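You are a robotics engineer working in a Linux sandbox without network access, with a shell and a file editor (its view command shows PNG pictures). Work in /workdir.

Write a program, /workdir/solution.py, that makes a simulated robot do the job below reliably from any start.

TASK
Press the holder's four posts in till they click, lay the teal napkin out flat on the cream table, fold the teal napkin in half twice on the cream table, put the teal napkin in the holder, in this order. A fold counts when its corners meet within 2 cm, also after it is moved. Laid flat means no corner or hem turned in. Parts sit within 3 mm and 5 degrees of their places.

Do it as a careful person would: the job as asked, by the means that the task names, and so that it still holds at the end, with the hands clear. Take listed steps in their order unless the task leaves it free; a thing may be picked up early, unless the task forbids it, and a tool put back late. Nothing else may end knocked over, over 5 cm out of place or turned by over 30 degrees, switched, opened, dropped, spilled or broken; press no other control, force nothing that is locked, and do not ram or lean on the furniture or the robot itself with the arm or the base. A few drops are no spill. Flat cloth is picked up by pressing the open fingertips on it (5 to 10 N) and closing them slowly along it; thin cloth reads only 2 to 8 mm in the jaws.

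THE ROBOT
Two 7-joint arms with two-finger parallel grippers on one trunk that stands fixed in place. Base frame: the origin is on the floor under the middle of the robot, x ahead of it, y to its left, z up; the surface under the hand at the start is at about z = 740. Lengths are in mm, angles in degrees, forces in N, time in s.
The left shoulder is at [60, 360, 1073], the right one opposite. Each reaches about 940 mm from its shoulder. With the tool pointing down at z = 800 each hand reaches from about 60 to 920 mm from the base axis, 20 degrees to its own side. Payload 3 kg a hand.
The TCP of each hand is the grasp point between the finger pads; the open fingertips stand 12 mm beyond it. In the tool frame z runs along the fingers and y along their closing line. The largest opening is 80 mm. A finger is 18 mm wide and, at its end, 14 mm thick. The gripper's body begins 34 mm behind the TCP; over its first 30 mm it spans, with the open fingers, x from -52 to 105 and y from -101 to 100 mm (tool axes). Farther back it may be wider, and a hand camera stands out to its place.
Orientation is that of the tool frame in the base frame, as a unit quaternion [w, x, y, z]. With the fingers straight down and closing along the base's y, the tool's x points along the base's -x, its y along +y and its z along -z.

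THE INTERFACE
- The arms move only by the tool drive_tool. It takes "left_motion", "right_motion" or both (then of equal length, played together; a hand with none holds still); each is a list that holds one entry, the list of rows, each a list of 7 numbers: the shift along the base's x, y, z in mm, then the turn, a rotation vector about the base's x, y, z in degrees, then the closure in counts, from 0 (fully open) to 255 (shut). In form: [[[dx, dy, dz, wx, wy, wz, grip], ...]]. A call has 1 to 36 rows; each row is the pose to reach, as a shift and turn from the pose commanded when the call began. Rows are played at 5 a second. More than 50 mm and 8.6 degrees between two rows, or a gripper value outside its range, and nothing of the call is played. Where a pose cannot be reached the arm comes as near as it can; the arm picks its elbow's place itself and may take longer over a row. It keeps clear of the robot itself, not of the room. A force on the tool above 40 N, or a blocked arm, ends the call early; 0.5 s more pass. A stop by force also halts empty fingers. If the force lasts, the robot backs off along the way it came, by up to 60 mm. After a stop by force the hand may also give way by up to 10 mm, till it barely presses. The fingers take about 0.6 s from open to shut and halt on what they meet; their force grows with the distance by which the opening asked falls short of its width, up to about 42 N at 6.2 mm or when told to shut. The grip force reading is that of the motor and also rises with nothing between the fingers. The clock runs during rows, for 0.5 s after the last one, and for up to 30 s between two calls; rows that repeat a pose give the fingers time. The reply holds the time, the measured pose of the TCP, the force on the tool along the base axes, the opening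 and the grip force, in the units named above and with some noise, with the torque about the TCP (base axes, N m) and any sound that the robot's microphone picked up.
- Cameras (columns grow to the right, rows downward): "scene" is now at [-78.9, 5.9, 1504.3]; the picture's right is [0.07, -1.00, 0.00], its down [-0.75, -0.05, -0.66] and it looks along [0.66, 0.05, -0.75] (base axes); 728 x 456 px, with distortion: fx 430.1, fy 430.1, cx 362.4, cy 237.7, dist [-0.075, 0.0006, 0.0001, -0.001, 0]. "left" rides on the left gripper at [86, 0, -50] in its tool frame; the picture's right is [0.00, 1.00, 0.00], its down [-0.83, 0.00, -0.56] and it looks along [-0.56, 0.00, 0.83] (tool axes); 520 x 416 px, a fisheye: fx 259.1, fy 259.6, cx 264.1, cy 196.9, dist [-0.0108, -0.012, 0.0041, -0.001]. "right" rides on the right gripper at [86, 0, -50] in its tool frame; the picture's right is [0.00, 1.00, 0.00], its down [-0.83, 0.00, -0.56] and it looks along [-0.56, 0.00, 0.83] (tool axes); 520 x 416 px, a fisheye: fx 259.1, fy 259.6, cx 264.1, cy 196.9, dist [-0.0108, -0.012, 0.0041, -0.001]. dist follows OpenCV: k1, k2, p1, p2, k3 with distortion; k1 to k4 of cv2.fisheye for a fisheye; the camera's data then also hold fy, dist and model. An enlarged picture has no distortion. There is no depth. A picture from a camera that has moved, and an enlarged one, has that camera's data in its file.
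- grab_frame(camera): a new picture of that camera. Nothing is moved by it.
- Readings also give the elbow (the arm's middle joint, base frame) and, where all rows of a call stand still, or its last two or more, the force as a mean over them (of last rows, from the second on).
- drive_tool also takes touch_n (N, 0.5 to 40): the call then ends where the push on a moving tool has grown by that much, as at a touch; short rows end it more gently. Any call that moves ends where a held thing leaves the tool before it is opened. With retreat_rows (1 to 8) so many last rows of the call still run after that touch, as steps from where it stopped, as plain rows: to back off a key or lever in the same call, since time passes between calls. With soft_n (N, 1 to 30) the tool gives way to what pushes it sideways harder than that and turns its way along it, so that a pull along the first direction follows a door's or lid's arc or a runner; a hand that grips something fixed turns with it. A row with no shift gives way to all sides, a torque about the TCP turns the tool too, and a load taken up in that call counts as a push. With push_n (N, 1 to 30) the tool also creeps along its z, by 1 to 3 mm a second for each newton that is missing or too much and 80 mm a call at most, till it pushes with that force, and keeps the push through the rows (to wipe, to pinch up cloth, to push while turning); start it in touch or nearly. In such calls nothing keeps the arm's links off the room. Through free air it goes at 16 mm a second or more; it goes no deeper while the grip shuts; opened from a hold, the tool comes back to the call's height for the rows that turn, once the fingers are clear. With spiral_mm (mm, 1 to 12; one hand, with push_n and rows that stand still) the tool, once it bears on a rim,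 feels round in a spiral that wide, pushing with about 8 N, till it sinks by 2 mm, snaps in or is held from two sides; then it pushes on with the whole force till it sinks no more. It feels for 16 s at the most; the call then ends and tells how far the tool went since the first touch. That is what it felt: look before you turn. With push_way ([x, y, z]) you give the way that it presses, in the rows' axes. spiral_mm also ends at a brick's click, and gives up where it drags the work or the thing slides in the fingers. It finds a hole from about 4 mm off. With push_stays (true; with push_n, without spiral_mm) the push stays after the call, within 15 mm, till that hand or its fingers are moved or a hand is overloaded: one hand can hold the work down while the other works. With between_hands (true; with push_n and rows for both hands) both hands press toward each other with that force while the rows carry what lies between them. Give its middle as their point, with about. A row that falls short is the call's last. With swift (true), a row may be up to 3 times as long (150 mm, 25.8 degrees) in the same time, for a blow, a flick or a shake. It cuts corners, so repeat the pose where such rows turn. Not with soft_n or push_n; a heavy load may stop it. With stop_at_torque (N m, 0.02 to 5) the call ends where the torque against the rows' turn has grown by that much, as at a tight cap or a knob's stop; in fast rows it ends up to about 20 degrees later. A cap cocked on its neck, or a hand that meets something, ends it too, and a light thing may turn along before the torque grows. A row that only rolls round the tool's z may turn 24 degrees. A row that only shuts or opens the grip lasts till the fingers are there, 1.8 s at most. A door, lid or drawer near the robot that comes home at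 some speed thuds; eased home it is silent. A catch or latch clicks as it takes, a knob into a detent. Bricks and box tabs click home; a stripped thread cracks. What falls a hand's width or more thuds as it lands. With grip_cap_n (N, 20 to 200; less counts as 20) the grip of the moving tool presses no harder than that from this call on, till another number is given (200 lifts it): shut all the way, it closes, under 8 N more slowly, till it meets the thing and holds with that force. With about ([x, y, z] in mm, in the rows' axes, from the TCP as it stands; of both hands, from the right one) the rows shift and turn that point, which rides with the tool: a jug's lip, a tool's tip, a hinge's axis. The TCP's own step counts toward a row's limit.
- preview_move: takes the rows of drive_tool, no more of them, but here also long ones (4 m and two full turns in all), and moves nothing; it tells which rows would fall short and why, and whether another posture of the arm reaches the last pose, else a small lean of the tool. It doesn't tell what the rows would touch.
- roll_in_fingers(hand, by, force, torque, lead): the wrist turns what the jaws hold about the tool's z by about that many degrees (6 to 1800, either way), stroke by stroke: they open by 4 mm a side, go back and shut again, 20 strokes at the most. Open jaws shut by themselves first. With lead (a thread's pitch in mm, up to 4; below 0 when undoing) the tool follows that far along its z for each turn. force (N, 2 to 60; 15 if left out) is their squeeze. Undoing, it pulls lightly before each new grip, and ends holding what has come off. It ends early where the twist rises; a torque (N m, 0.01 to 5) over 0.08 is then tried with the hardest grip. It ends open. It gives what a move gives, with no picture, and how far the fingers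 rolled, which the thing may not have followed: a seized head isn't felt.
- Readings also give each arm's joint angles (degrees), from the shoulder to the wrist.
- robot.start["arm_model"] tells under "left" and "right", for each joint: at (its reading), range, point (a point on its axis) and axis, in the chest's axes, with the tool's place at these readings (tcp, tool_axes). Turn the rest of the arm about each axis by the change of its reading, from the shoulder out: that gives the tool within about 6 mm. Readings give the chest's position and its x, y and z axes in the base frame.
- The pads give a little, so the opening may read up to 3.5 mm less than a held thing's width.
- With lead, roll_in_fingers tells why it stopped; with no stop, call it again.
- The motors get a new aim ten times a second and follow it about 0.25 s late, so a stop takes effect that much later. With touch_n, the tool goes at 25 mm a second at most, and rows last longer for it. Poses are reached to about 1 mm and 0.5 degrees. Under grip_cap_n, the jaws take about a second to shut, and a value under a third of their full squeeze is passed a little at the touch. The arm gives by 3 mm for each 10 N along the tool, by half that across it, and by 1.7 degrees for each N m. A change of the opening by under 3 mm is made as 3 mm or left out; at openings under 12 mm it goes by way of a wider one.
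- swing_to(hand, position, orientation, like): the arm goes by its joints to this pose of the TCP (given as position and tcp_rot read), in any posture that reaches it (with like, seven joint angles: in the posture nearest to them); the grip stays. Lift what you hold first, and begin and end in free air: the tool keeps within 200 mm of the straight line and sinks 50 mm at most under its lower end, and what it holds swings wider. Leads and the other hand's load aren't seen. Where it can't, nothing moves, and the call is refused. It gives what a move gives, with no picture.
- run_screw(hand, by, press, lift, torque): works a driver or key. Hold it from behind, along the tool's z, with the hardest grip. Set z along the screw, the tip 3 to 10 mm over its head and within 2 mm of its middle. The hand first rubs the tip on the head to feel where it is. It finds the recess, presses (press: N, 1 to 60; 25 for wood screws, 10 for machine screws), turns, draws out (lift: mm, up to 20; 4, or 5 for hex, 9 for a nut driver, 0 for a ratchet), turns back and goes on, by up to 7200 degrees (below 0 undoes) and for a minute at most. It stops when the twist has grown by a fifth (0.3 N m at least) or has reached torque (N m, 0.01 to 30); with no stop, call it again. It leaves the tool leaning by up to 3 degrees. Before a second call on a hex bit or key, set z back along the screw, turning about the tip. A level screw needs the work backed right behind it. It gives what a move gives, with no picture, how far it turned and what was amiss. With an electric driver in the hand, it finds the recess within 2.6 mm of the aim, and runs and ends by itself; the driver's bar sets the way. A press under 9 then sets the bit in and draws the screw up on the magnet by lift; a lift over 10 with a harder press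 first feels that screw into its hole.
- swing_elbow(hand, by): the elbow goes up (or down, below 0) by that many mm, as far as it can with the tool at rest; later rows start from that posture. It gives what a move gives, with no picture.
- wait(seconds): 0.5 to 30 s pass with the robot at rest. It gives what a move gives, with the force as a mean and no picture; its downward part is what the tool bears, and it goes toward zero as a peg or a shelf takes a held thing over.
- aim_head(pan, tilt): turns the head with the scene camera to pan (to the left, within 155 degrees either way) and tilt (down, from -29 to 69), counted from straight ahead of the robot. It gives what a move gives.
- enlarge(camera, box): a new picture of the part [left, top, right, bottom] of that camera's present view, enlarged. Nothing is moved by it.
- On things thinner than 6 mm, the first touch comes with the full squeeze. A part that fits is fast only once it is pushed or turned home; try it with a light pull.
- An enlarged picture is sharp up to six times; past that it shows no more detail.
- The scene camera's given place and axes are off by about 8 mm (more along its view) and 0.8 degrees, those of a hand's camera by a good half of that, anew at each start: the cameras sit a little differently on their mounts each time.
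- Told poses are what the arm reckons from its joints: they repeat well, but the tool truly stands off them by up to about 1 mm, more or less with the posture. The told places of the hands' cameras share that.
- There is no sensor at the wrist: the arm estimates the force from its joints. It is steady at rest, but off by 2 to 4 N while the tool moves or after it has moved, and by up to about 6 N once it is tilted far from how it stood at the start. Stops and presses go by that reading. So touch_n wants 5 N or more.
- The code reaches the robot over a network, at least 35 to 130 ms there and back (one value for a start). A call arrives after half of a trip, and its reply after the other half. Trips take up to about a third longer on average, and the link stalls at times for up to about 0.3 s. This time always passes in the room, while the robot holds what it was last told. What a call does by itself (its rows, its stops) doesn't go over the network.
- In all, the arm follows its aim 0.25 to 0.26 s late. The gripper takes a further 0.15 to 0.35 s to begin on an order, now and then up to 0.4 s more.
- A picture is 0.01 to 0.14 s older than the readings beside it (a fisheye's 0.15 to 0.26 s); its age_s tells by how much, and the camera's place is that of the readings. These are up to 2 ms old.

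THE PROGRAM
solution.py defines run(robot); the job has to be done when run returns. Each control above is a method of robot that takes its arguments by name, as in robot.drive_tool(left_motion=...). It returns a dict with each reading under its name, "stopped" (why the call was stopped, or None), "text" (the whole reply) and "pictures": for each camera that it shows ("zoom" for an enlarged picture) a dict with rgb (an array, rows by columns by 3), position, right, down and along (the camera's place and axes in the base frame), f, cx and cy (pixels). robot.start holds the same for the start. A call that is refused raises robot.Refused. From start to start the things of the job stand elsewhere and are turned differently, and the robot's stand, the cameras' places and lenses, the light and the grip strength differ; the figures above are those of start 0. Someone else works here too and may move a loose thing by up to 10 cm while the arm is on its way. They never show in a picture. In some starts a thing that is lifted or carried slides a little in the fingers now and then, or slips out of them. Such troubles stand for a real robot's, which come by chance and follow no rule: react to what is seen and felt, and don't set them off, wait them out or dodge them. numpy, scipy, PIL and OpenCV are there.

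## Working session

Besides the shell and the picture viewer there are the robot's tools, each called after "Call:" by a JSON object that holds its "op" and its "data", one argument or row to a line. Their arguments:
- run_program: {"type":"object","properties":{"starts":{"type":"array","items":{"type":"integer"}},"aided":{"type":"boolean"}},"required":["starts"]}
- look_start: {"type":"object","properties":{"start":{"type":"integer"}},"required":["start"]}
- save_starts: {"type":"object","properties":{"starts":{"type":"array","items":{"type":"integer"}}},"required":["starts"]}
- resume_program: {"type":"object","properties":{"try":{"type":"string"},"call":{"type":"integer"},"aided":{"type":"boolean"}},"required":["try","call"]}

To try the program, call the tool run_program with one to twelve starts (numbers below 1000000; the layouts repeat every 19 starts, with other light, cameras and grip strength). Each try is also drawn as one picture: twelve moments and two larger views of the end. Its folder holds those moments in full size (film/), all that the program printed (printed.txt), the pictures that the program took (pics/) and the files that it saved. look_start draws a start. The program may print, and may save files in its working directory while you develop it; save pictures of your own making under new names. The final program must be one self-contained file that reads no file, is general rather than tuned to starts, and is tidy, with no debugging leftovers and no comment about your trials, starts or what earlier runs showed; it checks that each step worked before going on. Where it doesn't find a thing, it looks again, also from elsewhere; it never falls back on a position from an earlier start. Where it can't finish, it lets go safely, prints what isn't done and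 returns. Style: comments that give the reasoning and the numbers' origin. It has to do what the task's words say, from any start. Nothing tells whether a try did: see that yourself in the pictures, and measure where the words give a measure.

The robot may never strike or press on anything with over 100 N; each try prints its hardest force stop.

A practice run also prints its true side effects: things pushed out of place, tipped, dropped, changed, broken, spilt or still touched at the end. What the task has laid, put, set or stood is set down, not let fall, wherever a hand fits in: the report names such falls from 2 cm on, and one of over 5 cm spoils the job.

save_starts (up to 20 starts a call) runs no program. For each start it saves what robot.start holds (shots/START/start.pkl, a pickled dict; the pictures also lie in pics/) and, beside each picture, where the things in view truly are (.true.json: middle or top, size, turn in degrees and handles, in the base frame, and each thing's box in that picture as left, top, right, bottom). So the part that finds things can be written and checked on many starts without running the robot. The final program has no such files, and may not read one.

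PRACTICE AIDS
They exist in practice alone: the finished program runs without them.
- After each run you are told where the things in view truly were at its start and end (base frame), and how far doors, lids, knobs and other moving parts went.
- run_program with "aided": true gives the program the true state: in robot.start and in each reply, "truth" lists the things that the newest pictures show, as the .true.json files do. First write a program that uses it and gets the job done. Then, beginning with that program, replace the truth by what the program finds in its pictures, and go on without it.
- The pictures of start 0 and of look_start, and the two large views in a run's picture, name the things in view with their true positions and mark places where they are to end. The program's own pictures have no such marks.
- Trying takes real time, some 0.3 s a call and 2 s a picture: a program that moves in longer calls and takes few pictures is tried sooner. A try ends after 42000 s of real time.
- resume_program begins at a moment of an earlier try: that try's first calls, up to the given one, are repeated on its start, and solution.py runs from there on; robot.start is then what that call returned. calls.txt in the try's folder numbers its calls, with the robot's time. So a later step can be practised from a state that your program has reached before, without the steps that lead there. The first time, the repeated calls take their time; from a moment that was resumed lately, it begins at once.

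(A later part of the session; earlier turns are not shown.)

```bash
cd /workdir && python3 - <<'E'
import re
def sub(path, old, new, cnt=1):
    t=open(path).read()
    assert t.count(old)>=1, (path, old[:60])
    open(path,'w').write(t.replace(old,new) if cnt==0 else t.replace(old,new,cnt))
def between(path, a, b, new):
    t=open(path).read(); i=t.index(a); j=t.index(b,i) if b else len(t)
    open(path,'w').write(t[:i]+new+t[j:])
A,B,C,D=['src/%s.py'%n for n in('a_core','b_vision','c_room','d_posts')]
sub(A,'''        self.mount = {c: np.zeros(6) for c in ("scene",) + HANDS}

    def note(self, reply):
        self.now.update(reply)
''','''        self.mount = {c: np.zeros(6) for c in ("scene",) + HANDS}
        self.clicks = 0

    def note(self, reply):
        self.now.update(reply)
        self.clicks += "snap" in str(reply.get("heard"))
        if reply.get("heard"): log("      heard", reply["heard"], self.now["time_s"])  # DEV
        if self.now["left_elbow"][1] > 410: log("      ELBOW", self.now["left_elbow"], self.pose("left"), self.now["left_joint angles"])  # DEV
''')
sub(A,'''    def wait(self, seconds):''','''    def swing(self, hand, pose, joints):
        """Goes to a pose by the joints, to the posture nearest to those angles; by rows if that is refused."""
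        x, y, z, w = map(float, Rotation.from_matrix(pose.rot).as_quat())
        try:
            self.note(self.robot.swing_to(hand=hand, position=pose.p.tolist(), orientation=[w, x, y, z],
                                          like=[float(angle) for angle in joints]))
        except self.robot.Refused:
            log("      swing refused")  # DEV
            self.go({hand: pose})

    def wait(self, seconds):''')
between(C,'    def mind_elbow(self, hand):','    def settle(self','''    def mind_elbow(self, hand):
        """Untwists the left arm when its elbow, some 70 mm thick, strays toward the wall."""
        if hand == "left" and self.rig.now["left_elbow"][1] > self.table[1] + TABLE_SIZE[1] / 2 - 115:
            pose, joints = self.rig.pose(hand), list(self.rig.now["left_joint angles"])
            joints[0], joints[2] = -bearing(hand, pose.p), 0.0
            self.rig.swing(hand, pose, joints)

    def park(self, hands=HANDS):
        """Takes the hands out of the head's view; by the joints, which also resets the elbows."""
        away = {h: self.rig.pose(h) for h in hands if dist(self.rig.pose(h).p, PARK[h].p) > 10}
        # Such a swing may sink by 50 mm.
        low = {h: pose.at_height(TRAVEL_Z + 55) for h, pose in away.items() if pose.p[2] < TRAVEL_Z + 50}
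        if low:
            self.rig.go(low)
        for hand in away:
            self.rig.swing(hand, PARK[hand], PARK_JOINTS)

''')
sub(C,"TRAVEL_Z = 890.0 ","PARK_JOINTS = (0, -33, 0, 124, 0, 89, 0)\nTRAVEL_Z = 890.0 ")
sub(C,'''        for _ in range(2):
            if dist(self.rig.pose(hand).p, goal.p) > 0.7:''','''        for _ in range(3):
            if dist(self.rig.pose(hand).p, goal.p) > 0.5:''')
sub(C,'''        self.seated = set()     # the holder's holes that have their posts
''','''        self.seated = set()     # the holder's holes that have their posts
        self.home = None        # where the holder stood before it was slid anywhere
''')
sub(C,'''            self.refind_holder()
            log("  slide''','''            self.refind_holder()
            self.home = self.holder if self.home is None else self.home
            log("  slide''')
sub(B,'def post_contrast(view, colours, feet, axes, sunk=0.0):','def post_contrast(view, colours, feet, axes, sunk=0.0, shown=52.0):')
sub(B,'`sunk` deep in a hole.','`sunk` deep in a hole, with shafts `shown` so far up.')
sub(B,'np.linspace(sunk + 2, 52, 10)','np.linspace(sunk + 2, shown, 10)')
sub(B,'''def find_lying_post(''','''def find_foot(view, cream, guess):
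    """The place of a held post's foot on the holder, and its score. The fingers hide the post from 20 mm up."""
    colours, place = tints(view, cream), guess
    for half, step in ((16.0, 1.0), (2.0, 0.2)):
        feet = Chart(place, half, step).grid(HOLDER_Z).reshape(-1, 3)
        score = post_contrast(view, colours, feet, np.tile(UP, (len(feet), 1)), shown=12.0)[:, [0, 1, 3]].prod(1)
        place = feet[score.argmax(), :2]
    return place, score.max() ** (1 / 3)


def find_lying_post(''')
sub(B,'rectangle(TABLE_SIZE[0] - 16, TABLE_SIZE[1] - 16), table))\n    for points','rectangle(TABLE_SIZE[0] - 60, TABLE_SIZE[1] - 50), table))\n    for points')
between(D,'def snapped(reply):','class Posts:','')
between(D,'    def bear(self, hand, pose):','    def stand(self','''    def push_down(self, hand, force):
        """Pushes straight down with shut jaws, and returns the height that the TCP comes to."""
        self.rig.set_jaws([hand], 0.0, rest=6, push_n=force, push_way=STRAIGHT_DOWN)
        log("  push", force, self.rig.pose(hand), self.rig.force(hand), "t", self.rig.now["time_s"])  # DEV
        return self.rig.pose(hand).p[2]

    def bear(self, hand, pose):
        """Lowers the held post till its foot bears.

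        It begins 34 mm up, since the post may have slid down in the fingers. A touch can be
        a false one, so a light push finishes the way.
        """
        self.rig.go({hand: pose.moved(34 * UP)}, rest=1)
        self.rig.go({hand: pose.moved(-16 * UP)}, touch_n=6)
        self.push_down(hand, 5)

''')
between(D,'    def press_home(self, hand, pose):','    def reached_by(','''    def set_in(self, hand, place):
        """Sets the post that stands beside a hole into it. One picture shows both, so the camera's errors cancel."""
        view, pose = self.room.look(hand), self.rig.pose(hand)
        hole = find_hole(view, place, 8.0)
        foot, score = find_foot(view, self.room.cream[hand], pose.p[:2])
        log("  set_in hole", hole, "foot", foot, round(score, 2), pose, devtruth(self.rig, "beech post"))  # DEV
        if hole is None or score < POST_SEEN:
            return False
        over = pose.moved(at(hole - foot, 4.0))
        self.rig.follow({hand: [pose.moved(4 * UP), over]}, speed=50, rest=1)
        self.room.settle(hand, over)
        # The foot drops 10 mm before it meets the catch. On the rim's bevel it needs more push; it is
        # never rubbed over the rim, which would turn the post in the jaws.
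        depth = pose.p[2] - self.push_down(hand, 5)
        if 0.8 < depth < 5:
            depth = pose.p[2] - self.push_down(hand, 12)
        return depth >= 5

    def press_home(self, hand, place, clicks):
        """Presses on the ball of the post in a hole till it clicks. A grip would jam it, as the arm gives sideways."""
        self.rig.set_jaws([hand], POST_JAWS, rows=3)
        home = Pose(at(place, POST_FOOT_Z + POST_LENGTH + TIP), self.rig.pose(hand).yaw)
        for _ in range(3):
            if self.rig.clicks > clicks:
                break
            self.rig.follow({hand: [self.rig.pose(hand).at_height(home.p[2] + 12), home.moved(12 * UP)]}, speed=100)
            self.rig.set_jaws([hand], 0.0)
            self.push_down(hand, 5)
            self.push_down(hand, 30)
        self.rig.go({hand: self.rig.pose(hand).at_height(TRAVEL_Z)}, speed=150)
        if self.rig.clicks == clicks:
            raise Trouble("a post does not click home")

    def insert(self, hand, hole):
        """Presses the held post into that hole; True once it has clicked."""
        tilt, clicks = self.rig.pose(hand).tilt, self.rig.clicks
        for side in (1, -1, 1, -1):
            place = placed(HOLES[hole], self.room.holder)
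            pose = self.pose_over(hand, place, HOLDER_Z, tilt)
            if pose is None:
                return False
            # Beside the hole as the camera sees it, but not toward the holder's edge.
            aside, inward = side * left_of(heading(pose.yaw)), unit(self.room.holder[:2] - place)
            aside = aside if aside @ inward > 0 else (-aside if aside @ inward < -0.7 else unit(aside - (aside @ inward) * inward))
            self.room.travel(hand, pose.moved(at(20 * aside, 40)), rest=1)
            if not self.room.holds_post(hand):
                return False
            found = find_hole(self.room.look(hand), place, 14.0)
            if found is None:
                self.room.refind_holder()
                continue
            self.bear(hand, pose.moved(at(found - place + 20 * aside, 0)))
            if self.room.holds_post(hand) and self.set_in(hand, found):
                self.press_home(hand, found, clicks)
                self.room.seated.add(hole)
                return True
            self.rig.go({hand: self.rig.pose(hand).moved(30 * UP)}, speed=50)
        return False

''')
between(D,'    def take_loose(self, hole):','    def relay_spot(','''    def examine(self, view, bar):
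        """A close look at a patch of beech: (score, lying or not, pose or place, height of what bears it), or None."""
        room = self.room
        # Seen from its side, a lying post shows which end is the ball, and an upright one shows as such.
        hand = min(HANDS, key=lambda h: abs(dist(bar[:2], SHOULDER[h][:2]) - 550))
        side = bearing(hand, bar) + wrap(bar[2] + 90 - bearing(hand, bar), 180)
        pose = room.pose_at(hand, at(within_reach(hand, bar, 760.0), HOLDER_Z + 120), side, tilts=(0, -20))
        room.park([OTHER[hand]])
        if pose is None or not room.travel(hand, pose, rest=1):
            return None
        close, cream, fits = room.look(hand), room.cream[hand], []
        for level in (TABLE_Z, HOLDER_Z):
            middle = view.on_level(view.project(at(bar, TABLE_Z + 12)), level + POST_RADIUS)[0]
            post, score = find_lying_post(close, cream, np.r_[middle, bar[2]], level)
            if room.level_at(post) == level:
                fits.append((score, True, post, level))
            for z in (level,) if level == TABLE_Z else (level, level - 10):     # on the holder or in a hole
                place, score = find_upright_post(close, cream, middle + 25 * unit(view.eye[:2] - middle), z, 24.0)
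                if room.level_at(place) == level:
                    fits.append((score, False, place, z))
        log("  examine", bar, fits, devtruth(self.rig, "beech post"))  # DEV
        return max(fits, key=lambda fit: fit[0], default=None)

    def take_loose(self, hole):
        """Takes the post that was stood for the other hand, or seeks one that has fallen or been moved."""
        stood, self.stood = self.stood, None
        if stood is not None:
            return self.take_upright(stood, TABLE_Z, hole)
        room = self.room
        self.rig.wait(6)    # a fallen post rolls on for some seconds
        room.refind_holder()
        room.refind_block()
        stake = [at(p, z) for p in rectangle(16, 16) for z in (HOLDER_Z, POST_FOOT_Z + POST_LENGTH + 2)]
        known = [stake + at(placed(HOLES[k], room.holder), 0) for k in room.seated]
        known += [stake + at(placed(SEATS[k], room.block), 0) for k in set(self.in_block)]
        known += [np.array([at(p, z) for p in placed(rectangle(*BLOCK_SIZE), room.block) for z in (TABLE_Z, BLOCK_Z)])]
        for camera, view in self.views_of_table():
            for _ in range(2):
                bar = find_beech_bar(view, room.cream[camera], room.table, known)
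                if bar is None:
                    break
                score, lying, post, level = self.examine(view, bar) or (0, None, None, None)
                if score > LOOSE_SEEN:
                    return self.take_lying(post, level) if lying else self.take_upright(post, level, hole)
                known.append(np.array([at(p, TABLE_Z + 12) for p in placed(rectangle(60, 12), bar)]))
        # It is not on the table, so it may have dropped back into its seat.
        self.loose, self.in_block = False, self.in_block + [k for k in range(4) if k not in self.in_block]
        return None

''')
sub(D,'STRAIGHT_DOWN = [0.0, 0.0, -1.0]\n','STRAIGHT_DOWN = [0.0, 0.0, -1.0]\nLOOSE_SEEN = 0.52   # where no post is known to be: true ones score from 0.6, edges of other things up to 0.5\n')
sub(D,'''        self.room.travel(giver, pose.moved(30 * UP), opening=POST_JAWS)
        self.room.settle(giver, pose.moved(30 * UP))
        self.rig.go({giver: pose}, touch_n=8)
        self.rig.set_jaws([giver], 0.0, rows=3)
''','''        self.room.travel(giver, pose.at_height(TRAVEL_Z), opening=POST_JAWS)
        self.rig.go({giver: pose.at_height(HOLDER_Z + 85)}, speed=100)     # the hand's body is over any post
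        self.room.settle(giver, pose.at_height(HOLDER_Z + 85))
        self.rig.go({giver: pose}, touch_n=8)
        if self.rig.pose(giver).p[2] < pose.p[2] + 4:
            self.rig.set_jaws([giver], 0.0, rows=3)
''')
sub(D,'''            for spot in ((120, 300), (120, 60), (-150, 250)):
''','''            for spot in ((120, 300), (120, 60), (-150, 250)):
                self.room.park([OTHER[hand]])
''')
sub(D,'''                    yield hand, self.room.look(hand)
            self.room.park([hand])
''','''                    yield hand, self.room.look(hand)
''')
sub(D,'''        return all(self.pose_over(hand, place, HOLDER_Z + lift, tilt, spare=5.0) for lift in (0, 60))''',
'''        return all(self.pose_over(hand, place, HOLDER_Z + lift, t, spare=5.0) for lift in (0, 60) for t in (0.0, tilt))''')
E
cat > src/z1.py <<'E'
def run(robot):
    t0=time.time()
    room=Room(robot)
    try:
        ok=room.survey() or room.survey()
        log('survey',ok,room.table,room.holder,room.block,room.rig.now['time_s'])
        Posts(room).run()
        log('posts done',room.rig.now['time_s'])
        aside=np.array([np.clip(room.holder[0],room.table[0]-195,660), room.table[1]-495+142, 90*round(room.holder[2]/90)])
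        print('aside',room.slide_holder(aside))
    except Trouble as e:
        print('trouble',e)
    room.park(); room.look('scene')
    pickle.dump(dict(mount=room.rig.mount,cream=room.cream,table=room.table,holder=room.holder,block=room.block,home=room.home,seated=room.seated),open('state.pkl','wb'))
    print(room.seated, round(time.time()-t0), room.rig.now['time_s'])
E
python3 src/build.py z1.py
```

```text
1213 lines
```

Call:
{"op": "run_program", "data": {
  "starts": [1,5,7,13,15,17],
  "aided": true
}}

```text
start 1: the program ran to its end; ended at 482 s after 331 calls; force stops 0; side effects: none; picture: runs/015_start1/film.png
truly, at the start (base frame, mm): napkin holder middle [653.0, -169.0, 749.0], turned 137.0 degrees; beech post middle [431.0, 416.0, 778.0], turned -102.0 degrees; beech post middle [480.0, 405.0, 778.0], turned -102.0 degrees; beech post middle [529.0, 394.0, 778.0], turned -102.0 degrees; beech post middle [578.0, 384.0, 778.0], turned -102.0 degrees; teal napkin middle [605.0, 169.0, 763.0], its own corners [[535.0, 127.0, 744.0], [669.0, 75.0, 741.0], [593.0, 183.0, 806.0], [507.0, 269.0, 741.0]], 19% lying open; cream table top [670.0, 20.0, 740.0], turned -90.0 degrees; holder top [653.0, -169.0, 758.0], turned 137.0 degrees; drilled block middle [505.0, 400.0, 749.0], turned -102.0 degrees
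truly, at the end (base frame, mm): napkin holder middle [651.0, -333.0, 749.0], turned 179.0 degrees; beech post middle [648.0, -455.0, 779.0], turned -129.0 degrees; beech post middle [654.0, -211.0, 779.0], turned -118.0 degrees; beech post middle [773.0, -336.0, 779.0], turned -117.0 degrees; beech post middle [529.0, -330.0, 779.0], turned -89.0 degrees; teal napkin middle [605.0, 169.0, 763.0], its own corners [[535.0, 127.0, 744.0], [669.0, 75.0, 741.0], [593.0, 183.0, 806.0], [507.0, 269.0, 741.0]], 19% lying open; cream table top [670.0, 20.0, 740.0], turned -90.0 degrees; holder top [651.0, -333.0, 758.0], turned 179.0 degrees; drink can ring pull middle [603.0, -623.0, 1024.0], turned to -0.0 degrees (shut 0.0, open 100.0); drink can middle [598.0, -620.0, 968.0], turned -120.0 degrees
truly, parts that move: drink can ring pull turns from 0 (shut) to 100 (open) degrees: -0 at the start, -0 to -0 on the way, -0 at the end
aside True
{0, 1, 2, 3} 523 481.6

start 5: the program ran to its end; ended at 206 s after 134 calls; force stops 1, the hardest at 49 N; side effects: nh post on the floor; nh post is still touched; picture: runs/015_start5/film.png
truly, at the start (base frame, mm): napkin holder middle [602.0, -277.0, 749.0], turned 7.0 degrees; beech post middle [330.0, 329.0, 778.0], turned -54.0 degrees; beech post middle [370.0, 358.0, 778.0], turned -54.0 degrees; beech post middle [411.0, 387.0, 778.0], turned -54.0 degrees; beech post middle [452.0, 417.0, 778.0], turned -54.0 degrees; teal napkin middle [506.0, 133.0, 764.0], its own corners [[424.0, 162.0, 741.0], [468.0, 17.0, 742.0], [467.0, 158.0, 798.0], [529.0, 254.0, 741.0]], 18% lying open; cream table top [620.0, 20.0, 740.0], turned -90.0 degrees; holder top [602.0, -277.0, 758.0], turned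 7.0 degrees; drilled block middle [391.0, 373.0, 749.0], turned -54.0 degrees
truly, at the end (base frame, mm): napkin holder middle [429.0, -439.0, 1181.0], turned -4.0 degrees; beech post middle [330.0, 329.0, 778.0], turned -54.0 degrees; beech post middle [370.0, 358.0, 778.0], turned -54.0 degrees; beech post middle [-309.0, -507.0, 7.0], turned 117.0 degrees; beech post middle [432.0, -327.0, 1240.0], turned -171.0 degrees; teal napkin middle [506.0, 133.0, 764.0], its own corners [[424.0, 162.0, 741.0], [468.0, 17.0, 742.0], [467.0, 158.0, 798.0], [529.0, 254.0, 741.0]], 18% lying open; cream table top [620.0, 20.0, 740.0], turned -90.0 degrees; holder top [428.0, -441.0, 1189.0], turned -4.0 degrees; drink can middle [548.0, -620.0, 968.0], turned -120.0 degrees
truly, parts that move: drink can ring pull turns from 0 (shut) to 100 (open) degrees: -0 at the start, -0 to -0 on the way, -0 at the end
trouble the holder is no longer to be seen
{1} 218 205.5

start 7: the program ran to its end; ended at 278 s after 190 calls; force stops 0; side effects: none; picture: runs/015_start7/film.png
truly, at the start (base frame, mm): napkin holder middle [490.0, -12.0, 749.0], turned 87.0 degrees; beech post middle [468.0, 519.0, 778.0], turned -102.0 degrees; beech post middle [517.0, 509.0, 778.0], turned -102.0 degrees; beech post middle [566.0, 498.0, 778.0], turned -102.0 degrees; beech post middle [614.0, 488.0, 778.0], turned -102.0 degrees; teal napkin middle [484.0, 291.0, 764.0], its own corners [[411.0, 277.0, 741.0], [541.0, 198.0, 746.0], [450.0, 296.0, 812.0], [418.0, 423.0, 741.0]], 18% lying open; cream table top [570.0, 120.0, 740.0], turned -90.0 degrees; holder top [490.0, -12.0, 758.0], turned 87.0 degrees; drilled block middle [541.0, 504.0, 749.0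], turned -102.0 degrees
truly, at the end (base frame, mm): napkin holder middle [489.0, -235.0, 749.0], turned 90.0 degrees; beech post middle [367.0, -234.0, 779.0], turned -103.0 degrees; beech post middle [490.0, -113.0, 779.0], turned -128.0 degrees; beech post middle [489.0, -357.0, 779.0], turned -147.0 degrees; beech post middle [611.0, -235.0, 779.0], turned -121.0 degrees; teal napkin middle [484.0, 291.0, 764.0], its own corners [[411.0, 277.0, 741.0], [541.0, 198.0, 746.0], [450.0, 296.0, 812.0], [418.0, 423.0, 741.0]], 18% lying open; cream table top [570.0, 120.0, 740.0], turned -90.0 degrees; holder top [489.0, -235.0, 758.0], turned 90.0 degrees; drink can ring pull middle [503.0, -523.0, 1024.0], turned to -0.0 degrees (shut 0.0, open 100.0); drink can middle [498.0, -520.0, 968.0], turned -120.0 degrees
truly, parts that move: drink can ring pull turns from 0 (shut) to 100 (open) degrees: -0 at the start, -0 to -0 on the way, -0 at the end
aside True
{0, 1, 2, 3} 329 277.2

start 13: the program ran to its end; ended at 768 s after 495 calls; force stops 0; side effects: none; picture: runs/015_start13/film.png
truly, at the start (base frame, mm): napkin holder middle [694.0, -195.0, 749.0], turned -16.0 degrees; beech post middle [600.0, 321.0, 778.0], turned -79.0 degrees; beech post middle [650.0, 330.0, 779.0], turned -79.0 degrees; beech post middle [699.0, 339.0, 778.0], turned -79.0 degrees; beech post middle [748.0, 349.0, 778.0], turned -79.0 degrees; teal napkin middle [655.0, 217.0, 766.0], its own corners [[589.0, 203.0, 741.0], [706.0, 115.0, 753.0], [639.0, 191.0, 812.0], [574.0, 306.0, 779.0]], 16% lying open; cream table top [770.0, 20.0, 740.0], turned -90.0 degrees; holder top [694.0, -195.0, 758.0], turned -16.0 degrees; drilled block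 middle [674.0, 335.0, 749.0], turned -79.0 degrees
truly, at the end (base frame, mm): napkin holder middle [657.0, -338.0, 749.0], turned -2.0 degrees; beech post middle [662.0, -216.0, 779.0], turned -130.0 degrees; beech post middle [652.0, -460.0, 779.0], turned 156.0 degrees; beech post middle [779.0, -343.0, 779.0], turned -147.0 degrees; beech post middle [535.0, -333.0, 779.0], turned -116.0 degrees; teal napkin middle [655.0, 222.0, 761.0], its own corners [[589.0, 203.0, 741.0], [707.0, 116.0, 752.0], [625.0, 223.0, 788.0], [575.0, 316.0, 764.0]], 17% lying open; cream table top [770.0, 20.0, 740.0], turned -90.0 degrees; holder top [657.0, -338.0, 758.0], turned -2.0 degrees
truly, parts that move: drink can ring pull turns from 0 (shut) to 100 (open) degrees: -0 at the start, -0 to -0 on the way, -0 at the end
aside True
{0, 1, 2, 3} 808 767.5

start 15: the program ran to its end; ended at 343 s after 236 calls; force stops 0; side effects: none; picture: runs/015_start15/film.png
truly, at the start (base frame, mm): napkin holder middle [468.0, -175.0, 749.0], turned -46.0 degrees; beech post middle [492.0, 334.0, 778.0], turned -92.0 degrees; beech post middle [542.0, 333.0, 778.0], turned -92.0 degrees; beech post middle [592.0, 331.0, 778.0], turned -92.0 degrees; beech post middle [641.0, 330.0, 778.0], turned -92.0 degrees; teal napkin middle [533.0, 186.0, 760.0], its own corners [[474.0, 135.0, 746.0], [595.0, 81.0, 748.0], [514.0, 290.0, 769.0], [414.0, 277.0, 741.0]], 23% lying open; cream table top [570.0, 20.0, 740.0], turned -90.0 degrees; holder top [468.0, -175.0, 758.0], turned -46.0 degrees; drilled block middle [567.0, 332.0, 749.0], turned -92.0 degrees
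truly, at the end (base frame, mm): napkin holder middle [468.0, -344.0, 749.0], turned -87.0 degrees; beech post middle [474.0, -466.0, 779.0], turned 132.0 degrees; beech post middle [462.0, -222.0, 779.0], turned 175.0 degrees; beech post middle [590.0, -338.0, 779.0], turned 175.0 degrees; beech post middle [346.0, -350.0, 779.0], turned 177.0 degrees; teal napkin middle [533.0, 186.0, 760.0], its own corners [[474.0, 135.0, 746.0], [595.0, 81.0, 748.0], [514.0, 290.0, 769.0], [414.0, 276.0, 741.0]], 23% lying open; cream table top [570.0, 20.0, 740.0], turned -90.0 degrees; holder top [468.0, -344.0, 758.0], turned -87.0 degrees; drink can ring pull middle [503.0, -623.0, 1024.0], turned to -0.0 degrees (shut 0.0, open 100.0); drink can middle [498.0, -620.0, 968.0], turned -120.0 degrees
truly, parts that move: drink can ring pull turns from 0 (shut) to 100 (open) degrees: -0 at the start, -0 to -0 on the way, -0 at the end
aside True
{0, 1, 2, 3} 390 342.5

start 17: the program ran to its end; ended at 475 s after 312 calls; force stops 0; side effects: none; picture: runs/015_start17/film.png
truly, at the start (base frame, mm): napkin holder middle [789.0, -148.0, 749.0], turned -139.0 degrees; beech post middle [635.0, 333.0, 778.0], turned -59.0 degrees; beech post middle [678.0, 359.0, 778.0], turned -59.0 degrees; beech post middle [720.0, 385.0, 778.0], turned -59.0 degrees; beech post middle [763.0, 410.0, 778.0], turned -59.0 degrees; teal napkin middle [638.0, 153.0, 761.0], its own corners [[578.0, 132.0, 741.0], [674.0, 39.0, 742.0], [628.0, 227.0, 783.0], [602.0, 302.0, 741.0]], 20% lying open; cream table top [770.0, 20.0, 740.0], turned -90.0 degrees; holder top [789.0, -148.0, 758.0], turned -139.0 degrees; drilled block middle [699.0, 372.0, 749.0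], turned -59.0 degrees
truly, at the end (base frame, mm): napkin holder middle [660.0, -340.0, 749.0], turned -178.0 degrees; beech post middle [782.0, -335.0, 779.0], turned -177.0 degrees; beech post middle [666.0, -462.0, 779.0], turned 171.0 degrees; beech post middle [655.0, -218.0, 779.0], turned -170.0 degrees; beech post middle [539.0, -345.0, 779.0], turned 160.0 degrees; teal napkin middle [638.0, 153.0, 761.0], its own corners [[578.0, 132.0, 741.0], [674.0, 39.0, 742.0], [628.0, 227.0, 783.0], [602.0, 302.0, 741.0]], 20% lying open; cream table top [770.0, 20.0, 740.0], turned -90.0 degrees; holder top [660.0, -340.0, 758.0], turned -178.0 degrees
truly, parts that move: drink can ring pull turns from 0 (shut) to 100 (open) degrees: -0 at the start, -0 to -0 on the way, -0 at the end
aside True
{0, 1, 2, 3} 493 474.4
```

```bash
cd /workdir; grep -c set_in runs/015_*/log.txt; grep -h ELBOW runs/015_*/log.txt | cut -c1-150 | head -5; grep -v '   holder \[\|mounts\|   block \[\|   post \[' runs/015_start5/log.txt | sed 's/; the commanded pose.*{/ {/; s/the force on the tool changed by as much as was asked/touch/; s/stopped in //; s/  */ /g; s/lean \[[^]]*\]//' | grep -v "touch" | cut -c1-200 | sed -n 1,60p
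```

```text
runs/015_start1/log.txt:11
runs/015_start13/log.txt:14
runs/015_start15/log.txt:9
runs/015_start17/log.txt:8
runs/015_start5/log.txt:1
runs/015_start7/log.txt:7
survey True [620. 18. 0.] [ 601.5 -277.2 6.3] [392.5 370.5 36. ] 34.1
 grip left <[451.2 415.2 785. ] yaw 60 > w 14.0 t 48.4
 push 5 <[ 607.2 -153.2 798.7] yaw -45 > [-0.2 2.7 3.8] t 60.9
 set_in hole [ 585.9 -154.7] foot [ 606.8 -153.2] 0.77 <[ 607.2 -153.2 798.7] yaw -45 > [([330.0, 329.0, 778.0], 0, -54.0), ([370.0, 358.0, 778.0], 0, -54.0), ([411.0, 387.0, 778.0], 0, -54.0), ([608.
 push 5 <[ 586.5 -155.2 797.6] yaw -45 > [0.6 0.9 4.8] t 66.3
 push 12 <[ 587. -154.9 785.8] yaw -45 > [-1.2 4. 11.8] t 68.2
 push 5 <[ 587.1 -155.7 826.4] yaw -45 > [-0.2 3.4 5.9] t 76.0
 heard snap 78.0
 push 30 <[ 587.8 -156.9 825. ] yaw -45 > [-5.5 9.9 30.3] t 78.0
 grip left <[409.4 386.2 785. ] yaw 35 > w 14.0 t 94.8
 push 5 <[580.8 -62.5 780.9] yaw -39 > [0.8 1.1 5.3] t 106.3
 grip right <[584. -63.5 782. ] yaw 30 > w 14.0 t 127.9
 heard thud 133.5
 stop: row 13 (right hand): the held thing left the tool {'right': <[ 621.5 -312.1 890. ] yaw -49 >}
 bar [ 455. -187. 97.5] 0.73
 lying [(array([ 453.5, -194.3, 95.5]), 0.48), (array([ 453.5, -193.8, 276.5]), 0.47)]
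 lying [(array([ 445.4, -198. , 95.5]), 0.45), (array([ 445.9, -199.5, 276.5]), 0.43)]
 examine [ 455. -187. 97.5] [(np.float64(0.4801353567598699), True, array([ 453.5, -194.3, 95.5]), 740.0)] [([330.0, 329.0, 778.0], 0, -54.0), ([370.0, 358.0, 778.0], 0, -54.0), ([623.0, -328.0, 765.0
 bar [ 463. -257. 97.5] 0.62
 lying [(array([ 473.6, -263.3, 111.5]), 0.44), (array([ 459.1, -246.8, 275.5]), 0.4)]
 lying [(array([ 463.3, -260.3, 108.5]), 0.42), (array([ 450.8, -248.3, 276.5]), 0.41)]
 examine [ 463. -257. 97.5] [] [([330.0, 329.0, 778.0], 0, -54.0), ([370.0, 358.0, 778.0], 0, -54.0), ([623.0, -328.0, 765.0], 90, -179.0), ([588.0, -155.0, 779.0], 0, -160.0)]
 bar [ 705. -133. 127.5] 0.73
 lying [(array([ 703.9, -159.1, 112.5]), 0.3), (array([ 685.9, -160.1, 312.5]), 0.28)]
 lying [(array([722.6, -93.2, 112.5]), 0.0), (array([722.6, -93.2, 292.5]), 0.0)]
 examine [ 705. -133. 127.5] [] [([330.0, 329.0, 778.0], 0, -54.0), ([370.0, 358.0, 778.0], 0, -54.0), ([623.0, -328.0, 765.0], 90, -179.0), ([588.0, -155.0, 779.0], 0, -160.0)]
 bar [665. 481. 0.] 0.52
 bar [ 523. -143. 7.5] 0.84
 lying [(array([ 505. , -154.8, 6.5]), 0.4), (array([ 516.5, -153.3, 186.5]), 0.38)]
 lying [(array([ 510.2, -149.7, 7.5]), 0.1), (array([ 508.2, -151.2, 189.5]), 0.08)]
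 examine [ 523. -143. 7.5] [] [([330.0, 329.0, 778.0], 0, -54.0), ([370.0, 358.0, 778.0], 0, -54.0), ([623.0, -328.0, 765.0], 90, -179.0), ([588.0, -155.0, 779.0], 0, -160.0)]
 bar [ 593. -137. 7.5] 0.78
 lying [(array([ 580.7, -147.2, 6.5]), 0.4), (array([ 580.2, -146.2, 187.5]), 0.38)]
 lying [(array([ 610.1, -146. , -3.5]), 0.22), (array([ 591.6, -146. , 176.5]), 0.19)]
 examine [ 593. -137. 7.5] [(np.float64(0.0), False, array([624. , -89.7]), 740.0), (np.float64(0.2220960924619332), True, array([ 610.1, -146. , -3.5]), 758.0)] [([330.0, 329.0, 778.0], 0, -54.0), ([
 bar [ 627. -177. 120.] 0.58
 lying [(array([ 646.1, -165.8, 105. ]), 0.17), (array([ 646.1, -168.8, 285. ]), 0.19)]
 lying [(array([ 613.8, -153.3, 124. ]), 0.2), (array([ 617.8, -151.8, 309. ]), 0.25)]
 examine [ 627. -177. 120.] [(np.float64(0.2458257118289871), True, array([ 617.8, -151.8, 309. ]), 758.0), (np.float64(0.2122314091830632), False, array([ 583.7, -161.2]), 758.0), (np.float64(0.69864
 grip right <[ 585.9 -156.5 790. ] yaw 21 > w 14.0 t 198.1
 heard thud 202.6
 stop: row 8 (right hand): the force on the tool passed its limit at 49 N (the readings are from after the {'right': <[ 602.3 -224.2 896.4] yaw -14 >}
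 heard thud, thud 203.5
 heard thud 205.5
```

```bash
cd /workdir && ls runs/015_start5/pics/*.png | sed 's/.*\///' | tr '\n' ' '; python3 - <<'E'
import re,ast,numpy as np
for s in (1,13,15,17):
    L=open(f'/workdir/runs/015_start{s}/log.txt').read().split('\n')
    print('start',s)
    for i,l in enumerate(L):
        if 'set_in' in l:
            m=re.match(r'\s*set_in hole (None|\[[^\]]*\]) foot (\[[^\]]*\]) ([\d.]+) <(\[[^\]]*\]) yaw (-?\d+) lean (\[[^\]]*\])> (.*)',l)
            v=lambda x: None if x=='None' else np.array([float(a) for a in x.strip('[]').split()])
            hole,foot,sc,p,yaw=v(m[1]),v(m[2]),m[3],v(m[4]),m[5]
            tr=ast.literal_eval(m[7]); t=min(tr,key=lambda t:np.hypot(t[0][0]-p[0],t[0][1]-p[1]))
            nxt=[re.sub(r' +',' ',re.sub(r' yaw.*> ',' ',x)).split(' t ')[0] for x in L[i+1:i+3] if 'push' in x]
            print(' hole',hole,'foot-tcp',(foot-p[:2]).round(1),sc,'z',p[2],'yaw',yaw,'true-tcp',(np.array(t[0])-p).round(),'tilt',t[1],nxt)
E
```

```text
000_left.png 000_right.png 000_scene.png 005_scene.png 006_zoom.png 009_left.png 011_left.png 014_left.png 018_right.png 020_right.png 023_right.png 025_scene.png 027_left.png 030_left.png 042_left.png 047_left.png 064_left.png 066_left.png 079_scene.png 092_right.png 111_scene.png 112_scene.png 113_scene.png 114_zoom.png 116_right.png 118_right.png 123_left.png 127_right.png 131_left.png 135_right.png 137_right.png 142_left.png 145_right.png 147_right.png 156_right.png 160_scene.png 161_scene.png start 1
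 hole [565.  -84.3] foot-tcp [-3.6  3.8] 0.7 z 798.9 yaw -41 true-tcp [-0.  0. -6.] tilt 0 [' push 5 <[569.3 -88.1 798.8] [-0.5 1.7 5. ]']
 hole [564.3 -84.5] foot-tcp [-3.4  4.2] 0.68 z 798.8 yaw -41 true-tcp [-0.  1. -6.] tilt 1 [' push 5 <[567.6 -89. 798.7] [0.1 1.5 5.5]']
 hole [564.8 -84.1] foot-tcp [-4.   4.6] 0.7 z 798.7 yaw -41 true-tcp [-0.  1. -6.] tilt 1 [' push 5 <[569.4 -89.5 798.8] [-0.4 0.4 5.5]']
 hole [563.8 -84.6] foot-tcp [-3.   3.6] 0.66 z 798.6 yaw -41 true-tcp [-0.  0. -6.] tilt 1 [' push 5 <[566.7 -88.6 798.5] [0. 0.4 5.3]']
 hole [565.1 -84.1] foot-tcp [-1.   2.2] 0.72 z 799.7 yaw -41 true-tcp [-2.  2. -7.] tilt 1 [' push 5 <[566.2 -86.9 798.2] [0.3 0.2 4. ]', ' push 12 <[566.4 -86.2 786.9] [-4. 2.5 10.5]']
 hole [ 742.8 -253. ] foot-tcp [-1.8 -1.4] 0.76 z 799.8 yaw 9 true-tcp [-4. -1. -7.] tilt 0 [' push 5 <[ 744.8 -251.8 791.2] [-0.5 -0.7 0.7]', ' push 5 <[ 742.5 -251.9 826.7] [-1.8 -0.4 5.4]']
 hole [737.8 -79.9] foot-tcp [-0.4 -2.4] 0.8 z 799.0 yaw 22 true-tcp [-4. -2. -6.] tilt 1 [' push 5 <[738.3 -77.2 799.5] [-2. -0.9 4.2]']
 hole [738.6 -80.1] foot-tcp [-0.2 -2.2] 0.77 z 799.0 yaw 22 true-tcp [-4. -3. -6.] tilt 1 [' push 5 <[738.1 -77.7 798.7] [-2.6 -1.3 5. ]']
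 hole [737.8 -80.2] foot-tcp [-1.6 -1.4] 0.78 z 798.6 yaw 22 true-tcp [-4. -1. -6.] tilt 1 [' push 5 <[739.3 -78.9 798.5] [-2.7 -0.3 5.2]']
 hole [738.6 -80.2] foot-tcp [-1.6 -2.4] 0.8 z 798.6 yaw 22 true-tcp [-4. -2. -6.] tilt 1 [' push 5 <[740.5 -78.1 787.9] [-0.8 -1.3 -0.1]', ' push 5 <[738.5 -80.9 826.7] [-0.9 -1. 1.4]']
 hole [ 569.7 -256.9] foot-tcp [-1.4 -1.4] 0.78 z 799.8 yaw 11 true-tcp [-4. -1. -7.] tilt 1 [' push 5 <[ 571.2 -255. 790.2] [-1.1 -0.2 -0.2]', ' push 5 <[ 569.5 -256.4 826.7] [-1.2 -0.1 5. ]']
start 13
 hole [ 576.  -160.4] foot-tcp [ 0.6 -0.6] 0.74 z 798.7 yaw -45 true-tcp [ 0.  1. -6.] tilt 0 [' push 5 <[ 575.4 -159.9 798.5] [ 0.3 -1. 3.8]']
 hole [ 576.2 -160.9] foot-tcp [ 0.8 -0.6] 0.75 z 798.5 yaw -45 true-tcp [ 0.  0. -6.] tilt 0 [' push 5 <[ 575.7 -160.2 798. ] [ 2.4 -0.4 4. ]']
 hole [ 576.1 -160. ] foot-tcp [ 0.8 -0.4] 0.75 z 798.5 yaw -45 true-tcp [-0.  0. -6.] tilt 1 [' push 5 <[ 575.6 -159.6 798.4] [-1.5 0.5 4.7]']
 hole [ 576. -161.] foot-tcp [ 0.6 -0.4] 0.75 z 798.6 yaw -45 true-tcp [-0.  0. -6.] tilt 1 [' push 5 <[ 576. -160.4 797.9] [ 0.2 -0.5 4.5]']
 hole [ 576.  -160.3] foot-tcp [0.2 0. ] 0.74 z 799.6 yaw -45 true-tcp [-0.  0. -7.] tilt 0 [' push 5 <[ 575.9 -160.3 799. ] [1.1 0.1 4.1]']
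 hole [ 575.8 -161. ] foot-tcp [0.2 0.4] 0.75 z 799.4 yaw -45 true-tcp [-0.  1. -6.] tilt 0 [' push 5 <[ 576.7 -161.7 794.2] [ 2.1 -1.2 1.4]', ' push 5 <[ 576.2 -161.4 829. ] [-0.4 -0.9 2.7]']
 hole [ 808.5 -227.9] foot-tcp [-1.4 -0.4] 0.74 z 800.0 yaw 10 true-tcp [-1. -1. -7.] tilt 0 [' push 5 <[ 809.6 -227.4 800.1] [-0.8 1.3 4.8]']
 hole [ 809.1 -229.1] foot-tcp [3.  5.8] 0.73 z 833.5 yaw 10 true-tcp [  4.   3. -40.] tilt 6 [' push 5 <[ 805.7 -235. 825.9] [0. 1.5 0.4]', ' push 5 <[ 810.6 -229.3 826.7] [-0.3 -0.2 5. ]']
 hole [ 657.7 -312. ] foot-tcp [ 1.6 -0.4] 0.72 z 807.0 yaw 5 true-tcp [ -0.   0. -14.] tilt 180 [' push 5 <[ 655.5 -310.9 807.1] [-1.7 0.5 4.9]']
 hole [ 657.8 -312.1] foot-tcp [ 1.4 -0.4] 0.73 z 807.0 yaw 5 true-tcp [  0.   0. -14.] tilt 180 [' push 5 <[ 656.3 -311.4 806.8] [-1.6 1.2 4.3]']
 hole [ 657.7 -311.8] foot-tcp [ 1.  -0.6] 0.73 z 806.8 yaw 4 true-tcp [ -1.  -0. -14.] tilt 179 [' push 5 <[ 656.9 -310.6 806.7] [-1.5 -0.4 4.5]']
 hole [ 657.6 -312.2] foot-tcp [ 0.4 -0.8] 0.72 z 806.7 yaw 5 true-tcp [ -1.  -0. -14.] tilt 179 [' push 5 <[ 657.2 -311.6 806.6] [-2.5 -1. 5. ]']
 hole [ 657.8 -312.2] foot-tcp [-0.4 -0.4] 0.75 z 800.0 yaw 5 true-tcp [ 0. -0. -7.] tilt 1 [' push 5 <[ 659.8 -311.9 798.7] [-0.4 -1.1 5.3]']
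 hole [725.5 -78.6] foot-tcp [ 0.  -0.4] 0.72 z 799.8 yaw 23 true-tcp [ 1. -0. -7.] tilt 0 [' push 5 <[725.6 -77.9 794.2] [ 1.3 0.7 -0.4]', ' push 5 <[727.1 -78.7 826.7] [-1.9 -1.7 4.8]']
start 15
 hole [ 378.8 -257.6] foot-tcp [ 0.2 -1.4] 0.78 z 798.5 yaw -63 true-tcp [ 0. -2. -6.] tilt 1 [' push 5 <[ 378.6 -256.7 798.4] [-2. 2.3 4.9]']
 hole [ 378.6 -257.9] foot-tcp [ 0.2 -1.4] 0.78 z 798.4 yaw -63 true-tcp [ 1. -2. -5.] tilt 1 [' push 5 <[ 378.5 -256.4 797.9] [-1.6 1.5 5.3]']
 hole [ 378.6 -257.5] foot-tcp [-0.6 -0.4] 0.78 z 798.4 yaw -63 true-tcp [ 1. -2. -5.] tilt 2 [' push 5 <[ 379.1 -257.5 798. ] [-1. -0.2 4.3]']
 hole [ 378.6 -257.6] foot-tcp [-1.2 -0.6] 0.78 z 798.1 yaw -63 true-tcp [ 0. -2. -5.] tilt 2 [' push 5 <[ 379.9 -257.1 797.8] [-0.2 1.5 4.9]']
 hole [ 379.1 -258.1] foot-tcp [-1.2  2. ] 0.72 z 827.9 yaw -63 true-tcp [ -0.   1. -35.] tilt 2 [' push 5 <[ 381. -259.8 820.2] [-1.3 1. -0.3]', ' push 5 <[ 378.9 -258.8 826.1] [-0.1 -0.6 4.5]']
 hole [553.9 -89.7] foot-tcp [-0.2 -2. ] 0.76 z 822.4 yaw -43 true-tcp [  1.  -2. -29.] tilt 1 [' push 5 <[554.2 -88.1 812. ] [0. 0.1 0. ]', ' push 5 <[554.2 -89.8 826.4] [-0.9 -0.4 4.8]']
 hole [381.4 -85.3] foot-tcp [-1.  -0.6] 0.73 z 798.9 yaw -54 true-tcp [-0. -1. -6.] tilt 0 [' push 5 <[382.4 -84.7 798.6] [-2.2 1.2 5. ]']
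 hole [381.3 -86. ] foot-tcp [-0.8 -0.2] 0.71 z 798.9 yaw -54 true-tcp [-0. -0. -6.] tilt 1 [' push 5 <[382.4 -86.4 793.7] [ 0.9 -2.6 1.6]', ' push 5 <[382.4 -87.7 826.4] [-1.1 -0.3 6.2]']
 hole [ 550.2 -262. ] foot-tcp [-2.8 -0.4] 0.72 z 800.2 yaw 11 true-tcp [-2.  0. -7.] tilt 1 [' push 5 <[ 553.6 -261.8 793.3] [-0.5 0.3 0.3]', ' push 5 <[ 550.4 -262.5 828.4] [-0.4 -0.4 3. ]']
start 17
 hole [ 694.8 -227.9] foot-tcp [-0.8 -0.4] 0.8 z 799.1 yaw 12 true-tcp [-0. -0. -6.] tilt 0 [' push 5 <[ 695.3 -226.8 799.2] [-0.2 0.6 4.4]']
 hole [ 695.1 -228. ] foot-tcp [-1.  0.] 0.78 z 799.0 yaw 12 true-tcp [-1. -1. -6.] tilt 1 [' push 5 <[ 696.8 -227.8 797.7] [2.1 1.1 4.3]', ' push 12 <[ 696.4 -227.6 786.2] [-1.5 -1. 9.4]']
 hole [706.2 -56.3] foot-tcp [-0.8  0.2] 0.8 z 800.0 yaw 25 true-tcp [ 0. -1. -7.] tilt 0 [' push 5 <[707.4 -55.4 798.8] [ 0.6 -0.3 4.5]', ' push 12 <[707. -55.6 787.3] [-2.8 -2.3 12.1]']
 hole [ 734.7 -297.7] foot-tcp [0. 0.] 0.76 z 799.6 yaw 5 true-tcp [ 1. -0. -7.] tilt 0 [' push 5 <[ 735.1 -297.7 798.2] [ 0.9 -0.2 4.4]', ' push 12 <[ 735. -297.9 786.6] [-2. -1.1 10.4]']
 hole [ 766.1 -129.1] foot-tcp [-0.6  0. ] 0.8 z 799.7 yaw 18 true-tcp [ 0. -0. -7.] tilt 0 [' push 5 <[ 766.7 -129.4 799.7] [-0.8 -0.4 4.7]']
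 hole [ 766.8 -129.4] foot-tcp [-0.4  0. ] 0.76 z 799.5 yaw 18 true-tcp [ 0. -1. -6.] tilt 1 [' push 5 <[ 767.5 -129.5 799.1] [2. 0.3 5. ]']
 hole [ 766.4 -129.1] foot-tcp [-0.4  0.2] 0.79 z 799.3 yaw 18 true-tcp [ 0. -0. -6.] tilt 1 [' push 5 <[ 767.2 -129.3 799.1] [-1.8 -0.2 5. ]']
 hole [ 766.8 -129.4] foot-tcp [-1.2 -0.4] 0.76 z 799.2 yaw 18 true-tcp [-0. -0. -6.] tilt 1 [' push 5 <[ 768.4 -129. 793. ] [2.7 0.6 1.1]', ' push 5 <[ 767.2 -129.6 827. ] [ 0.7 -0.5 0.9]']
```

```bash
cd /workdir && grep -v '   holder \[\|mounts\|   block \[\|   post \[\|as was asked\|  push\|   lying\|   bar' runs/015_start13/log.txt | sed 's/; the commanded pose.*{/ {/; s/stopped in //; s/  */ /g; s/lean \[[^]]*\]//; s/np.float64//g; s/array//g' | cut -c1-150 | sed -n 12,42p
python3 - <<'E'
import sys; sys.path.insert(0,'src')
from dev import *
import glob
ims=[]
for d,n in (('015_start1',4),('015_start13',3)):
    fs=sorted(glob.glob(f'runs/{d}/pics/*_left.png'))[1:]
    fs=[f for f in fs if abs(pic(f)['position'][2]-849)<3][:1]
    for f in fs:
        p=pic(f); ims.append(cv2.resize(p['rgb'][190:300,170:350],None,fx=4,fy=4,interpolation=cv2.INTER_CUBIC))
ims=[np.clip(255*(i/255.)**.7,0,255) for i in ims]
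ims.append(pic('runs/015_start5/pics/114_zoom.png')['rgb'])
sheet(ims,3,560)
E
```

```text
 grip right <[502.2 -74.5 782. ] yaw 33 > w 13.8 t 217.7
 set_in hole [ 808.5 -227.9] foot [ 804.6 -208.8] 0.74 <[ 806. -208.4 800. ] yaw 10 > [([600.0, 321.0, 778.0], 0, -79.0), ([650.0, 330.0, 779.0], 0, -
 set_in hole [ 809.1 -229.1] foot [ 808. -241.5] 0.73 <[ 805. -247.3 833.5] yaw 10 > [([600.0, 321.0, 778.0], 0, -79.0), ([650.0, 330.0, 779.0], 0, -7
 heard snap 255.6
 grip left <[635.1 327. 785. ] yaw 11 > w 1.9 t 274.5
 grip left <[645.6 349.6 785. ] yaw 4 > w 13.8 t 292.6
 stop: row 12 (left hand): the held thing left the tool {'left': <[518.6 -25.4 890. ] yaw -39 >}
 examine [ 543. -227. 75.] [((0.3480231305595411), True, ([ 543.1, -224.1, 73. ]), 740.0)] [([595.0, 345.0, 778.0], 0, -84.0), ([460.0, 2.0, 747.0], 9
 examine [593. -59. 67.5] [((0.4389393707306986), True, ([588.9, -62.5, 253.5]), 740.0)] [([595.0, 345.0, 778.0], 0, -84.0), ([460.0, 2.0, 747.0], 90,
 examine [703. -49. 157.5] [] [([595.0, 345.0, 778.0], 0, -84.0), ([460.0, 2.0, 747.0], 90, -72.0), ([811.0, -229.0, 779.0], 0, -161.0), ([576.0, -161
 examine [771. -69. 165.] [((0.0), False, ([794.4, -24.1]), 740.0), ((0.10379830874330159), True, ([747.6, -71.9, 348. ]), 758.0)] [([595.0, 345.0, 77
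 examine [639. -35. 157.5] [((0.0), False, ([668.3, 13.7]), 740.0), ((0.2096314476916763), True, ([631.9, -46.8, 350.5]), 758.0)] [([595.0, 345.0, 778
 examine [833. -97. 157.5] [((0.0), False, ([848.6, -53.7]), 740.0), ((0.3222642539837822), True, ([ 813.9, -106.2, 161.5]), 758.0)] [([595.0, 345.0, 
 examine [ 571. -125. 82.5] [((0.40147618083241543), True, ([ 572.1, -118.7, 253.5]), 740.0), ((0.20476011737147667), False, ([584.9, -83.6]), 740.0)]
 examine [483. 19. 22.5] [((0.6206775188930007), True, ([462.1, 2.7, 17.5]), 740.0), ((0.05639886100903225), False, ([475.4, 32.2]), 740.0)] [([595.0,
 lying grip left <[440.7 -4.1 753.5] yaw 17 > <[440.5 -3.9 753.1] yaw 17 lean [-0.2 -0. ]> 12.8
 handover <[672. 0. 930.] yaw -90 > <[672. -28.6 949.4] yaw 0 lean [-0. 45.]> <[671.8 -28.6 950.2] yaw 0 lean [-0.4 45. ]> 12.8 13.8 [-1.1 2.5 -2.1]
 set_in hole [ 657.7 -312. ] foot [ 658.7 -292.7] 0.72 <[ 657.1 -292.3 807. ] yaw 5 > [([595.0, 345.0, 778.0], 0, -84.0), ([657.0, -292.0, 793.0], 180
 set_in hole [ 657.8 -312.1] foot [ 658.4 -292.4] 0.73 <[ 657. -292. 807.] yaw 5 > [([595.0, 345.0, 778.0], 0, -84.0), ([657.0, -292.0, 793.0], 180, -
 set_in hole [ 657.7 -311.8] foot [ 658. -292.5] 0.73 <[ 657. -291.9 806.8] yaw 4 > [([595.0, 345.0, 778.0], 0, -84.0), ([656.0, -292.0, 793.0], 179, 
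 set_in hole [ 657.6 -312.2] foot [ 657. -292.7] 0.72 <[ 656.6 -291.9 806.7] yaw 5 > [([595.0, 345.0, 778.0], 0, -84.0), ([656.0, -292.0, 793.0], 179,
 grip right <[502. -76.8 782. ] yaw 33 > w 13.8 t 498.5
 stop: row 10 (right hand): the held thing left the tool {'right': <[ 657.7 -290.1 838.4] yaw 5 >}
 examine [593. -59. 67.5] [((0.4339741565354171), True, ([588.9, -63. , 254.5]), 740.0)] [([595.0, 345.0, 778.0], 0, -84.0), ([712.0, -288.0, 765.0], 
 examine [ 553. -193. 75.] [((0.2560230855732444), False, ([ 560.4, -163.4]), 740.0)] [([595.0, 345.0, 778.0], 0, -84.0), ([712.0, -288.0, 765.0], 90,
 examine [701. -49. 157.5] [] [([595.0, 345.0, 778.0], 0, -84.0), ([712.0, -288.0, 765.0], 90, -86.0), ([811.0, -229.0, 779.0], 0, -161.0), ([576.0, -
 examine [767. -69. 165.] [((0.1096222944952), True, ([745.3, -71.9, 348. ]), 758.0)] [([595.0, 345.0, 778.0], 0, -84.0), ([712.0, -288.0, 765.0], 90,
 examine [637. -35. 157.5] [((0.0), False, ([666.5, 13.7]), 740.0), ((0.2080240325139908), True, ([631.4, -46.8, 349.5]), 758.0)] [([595.0, 345.0, 778
 examine [831. -95. 157.5] [((0.0), False, ([846.6, -51.6]), 740.0), ((0.24679681862351108), True, ([ 807.5, -102.7, 162.5]), 758.0)] [([595.0, 345.0,
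 examine [ 571. -123. 82.5] [((0.4105502996862698), True, ([ 575.1, -112.2, 75.5]), 740.0)] [([595.0, 345.0, 778.0], 0, -84.0), ([712.0, -288.0, 765.0
 examine [ 821. -191. 90.] [((0.3328583896826296), True, ([ 819.6, -190.7, 75. ]), 758.0), ((0.15897246113494154), False, ([ 768.7, -174.8]), 758.0), 
```

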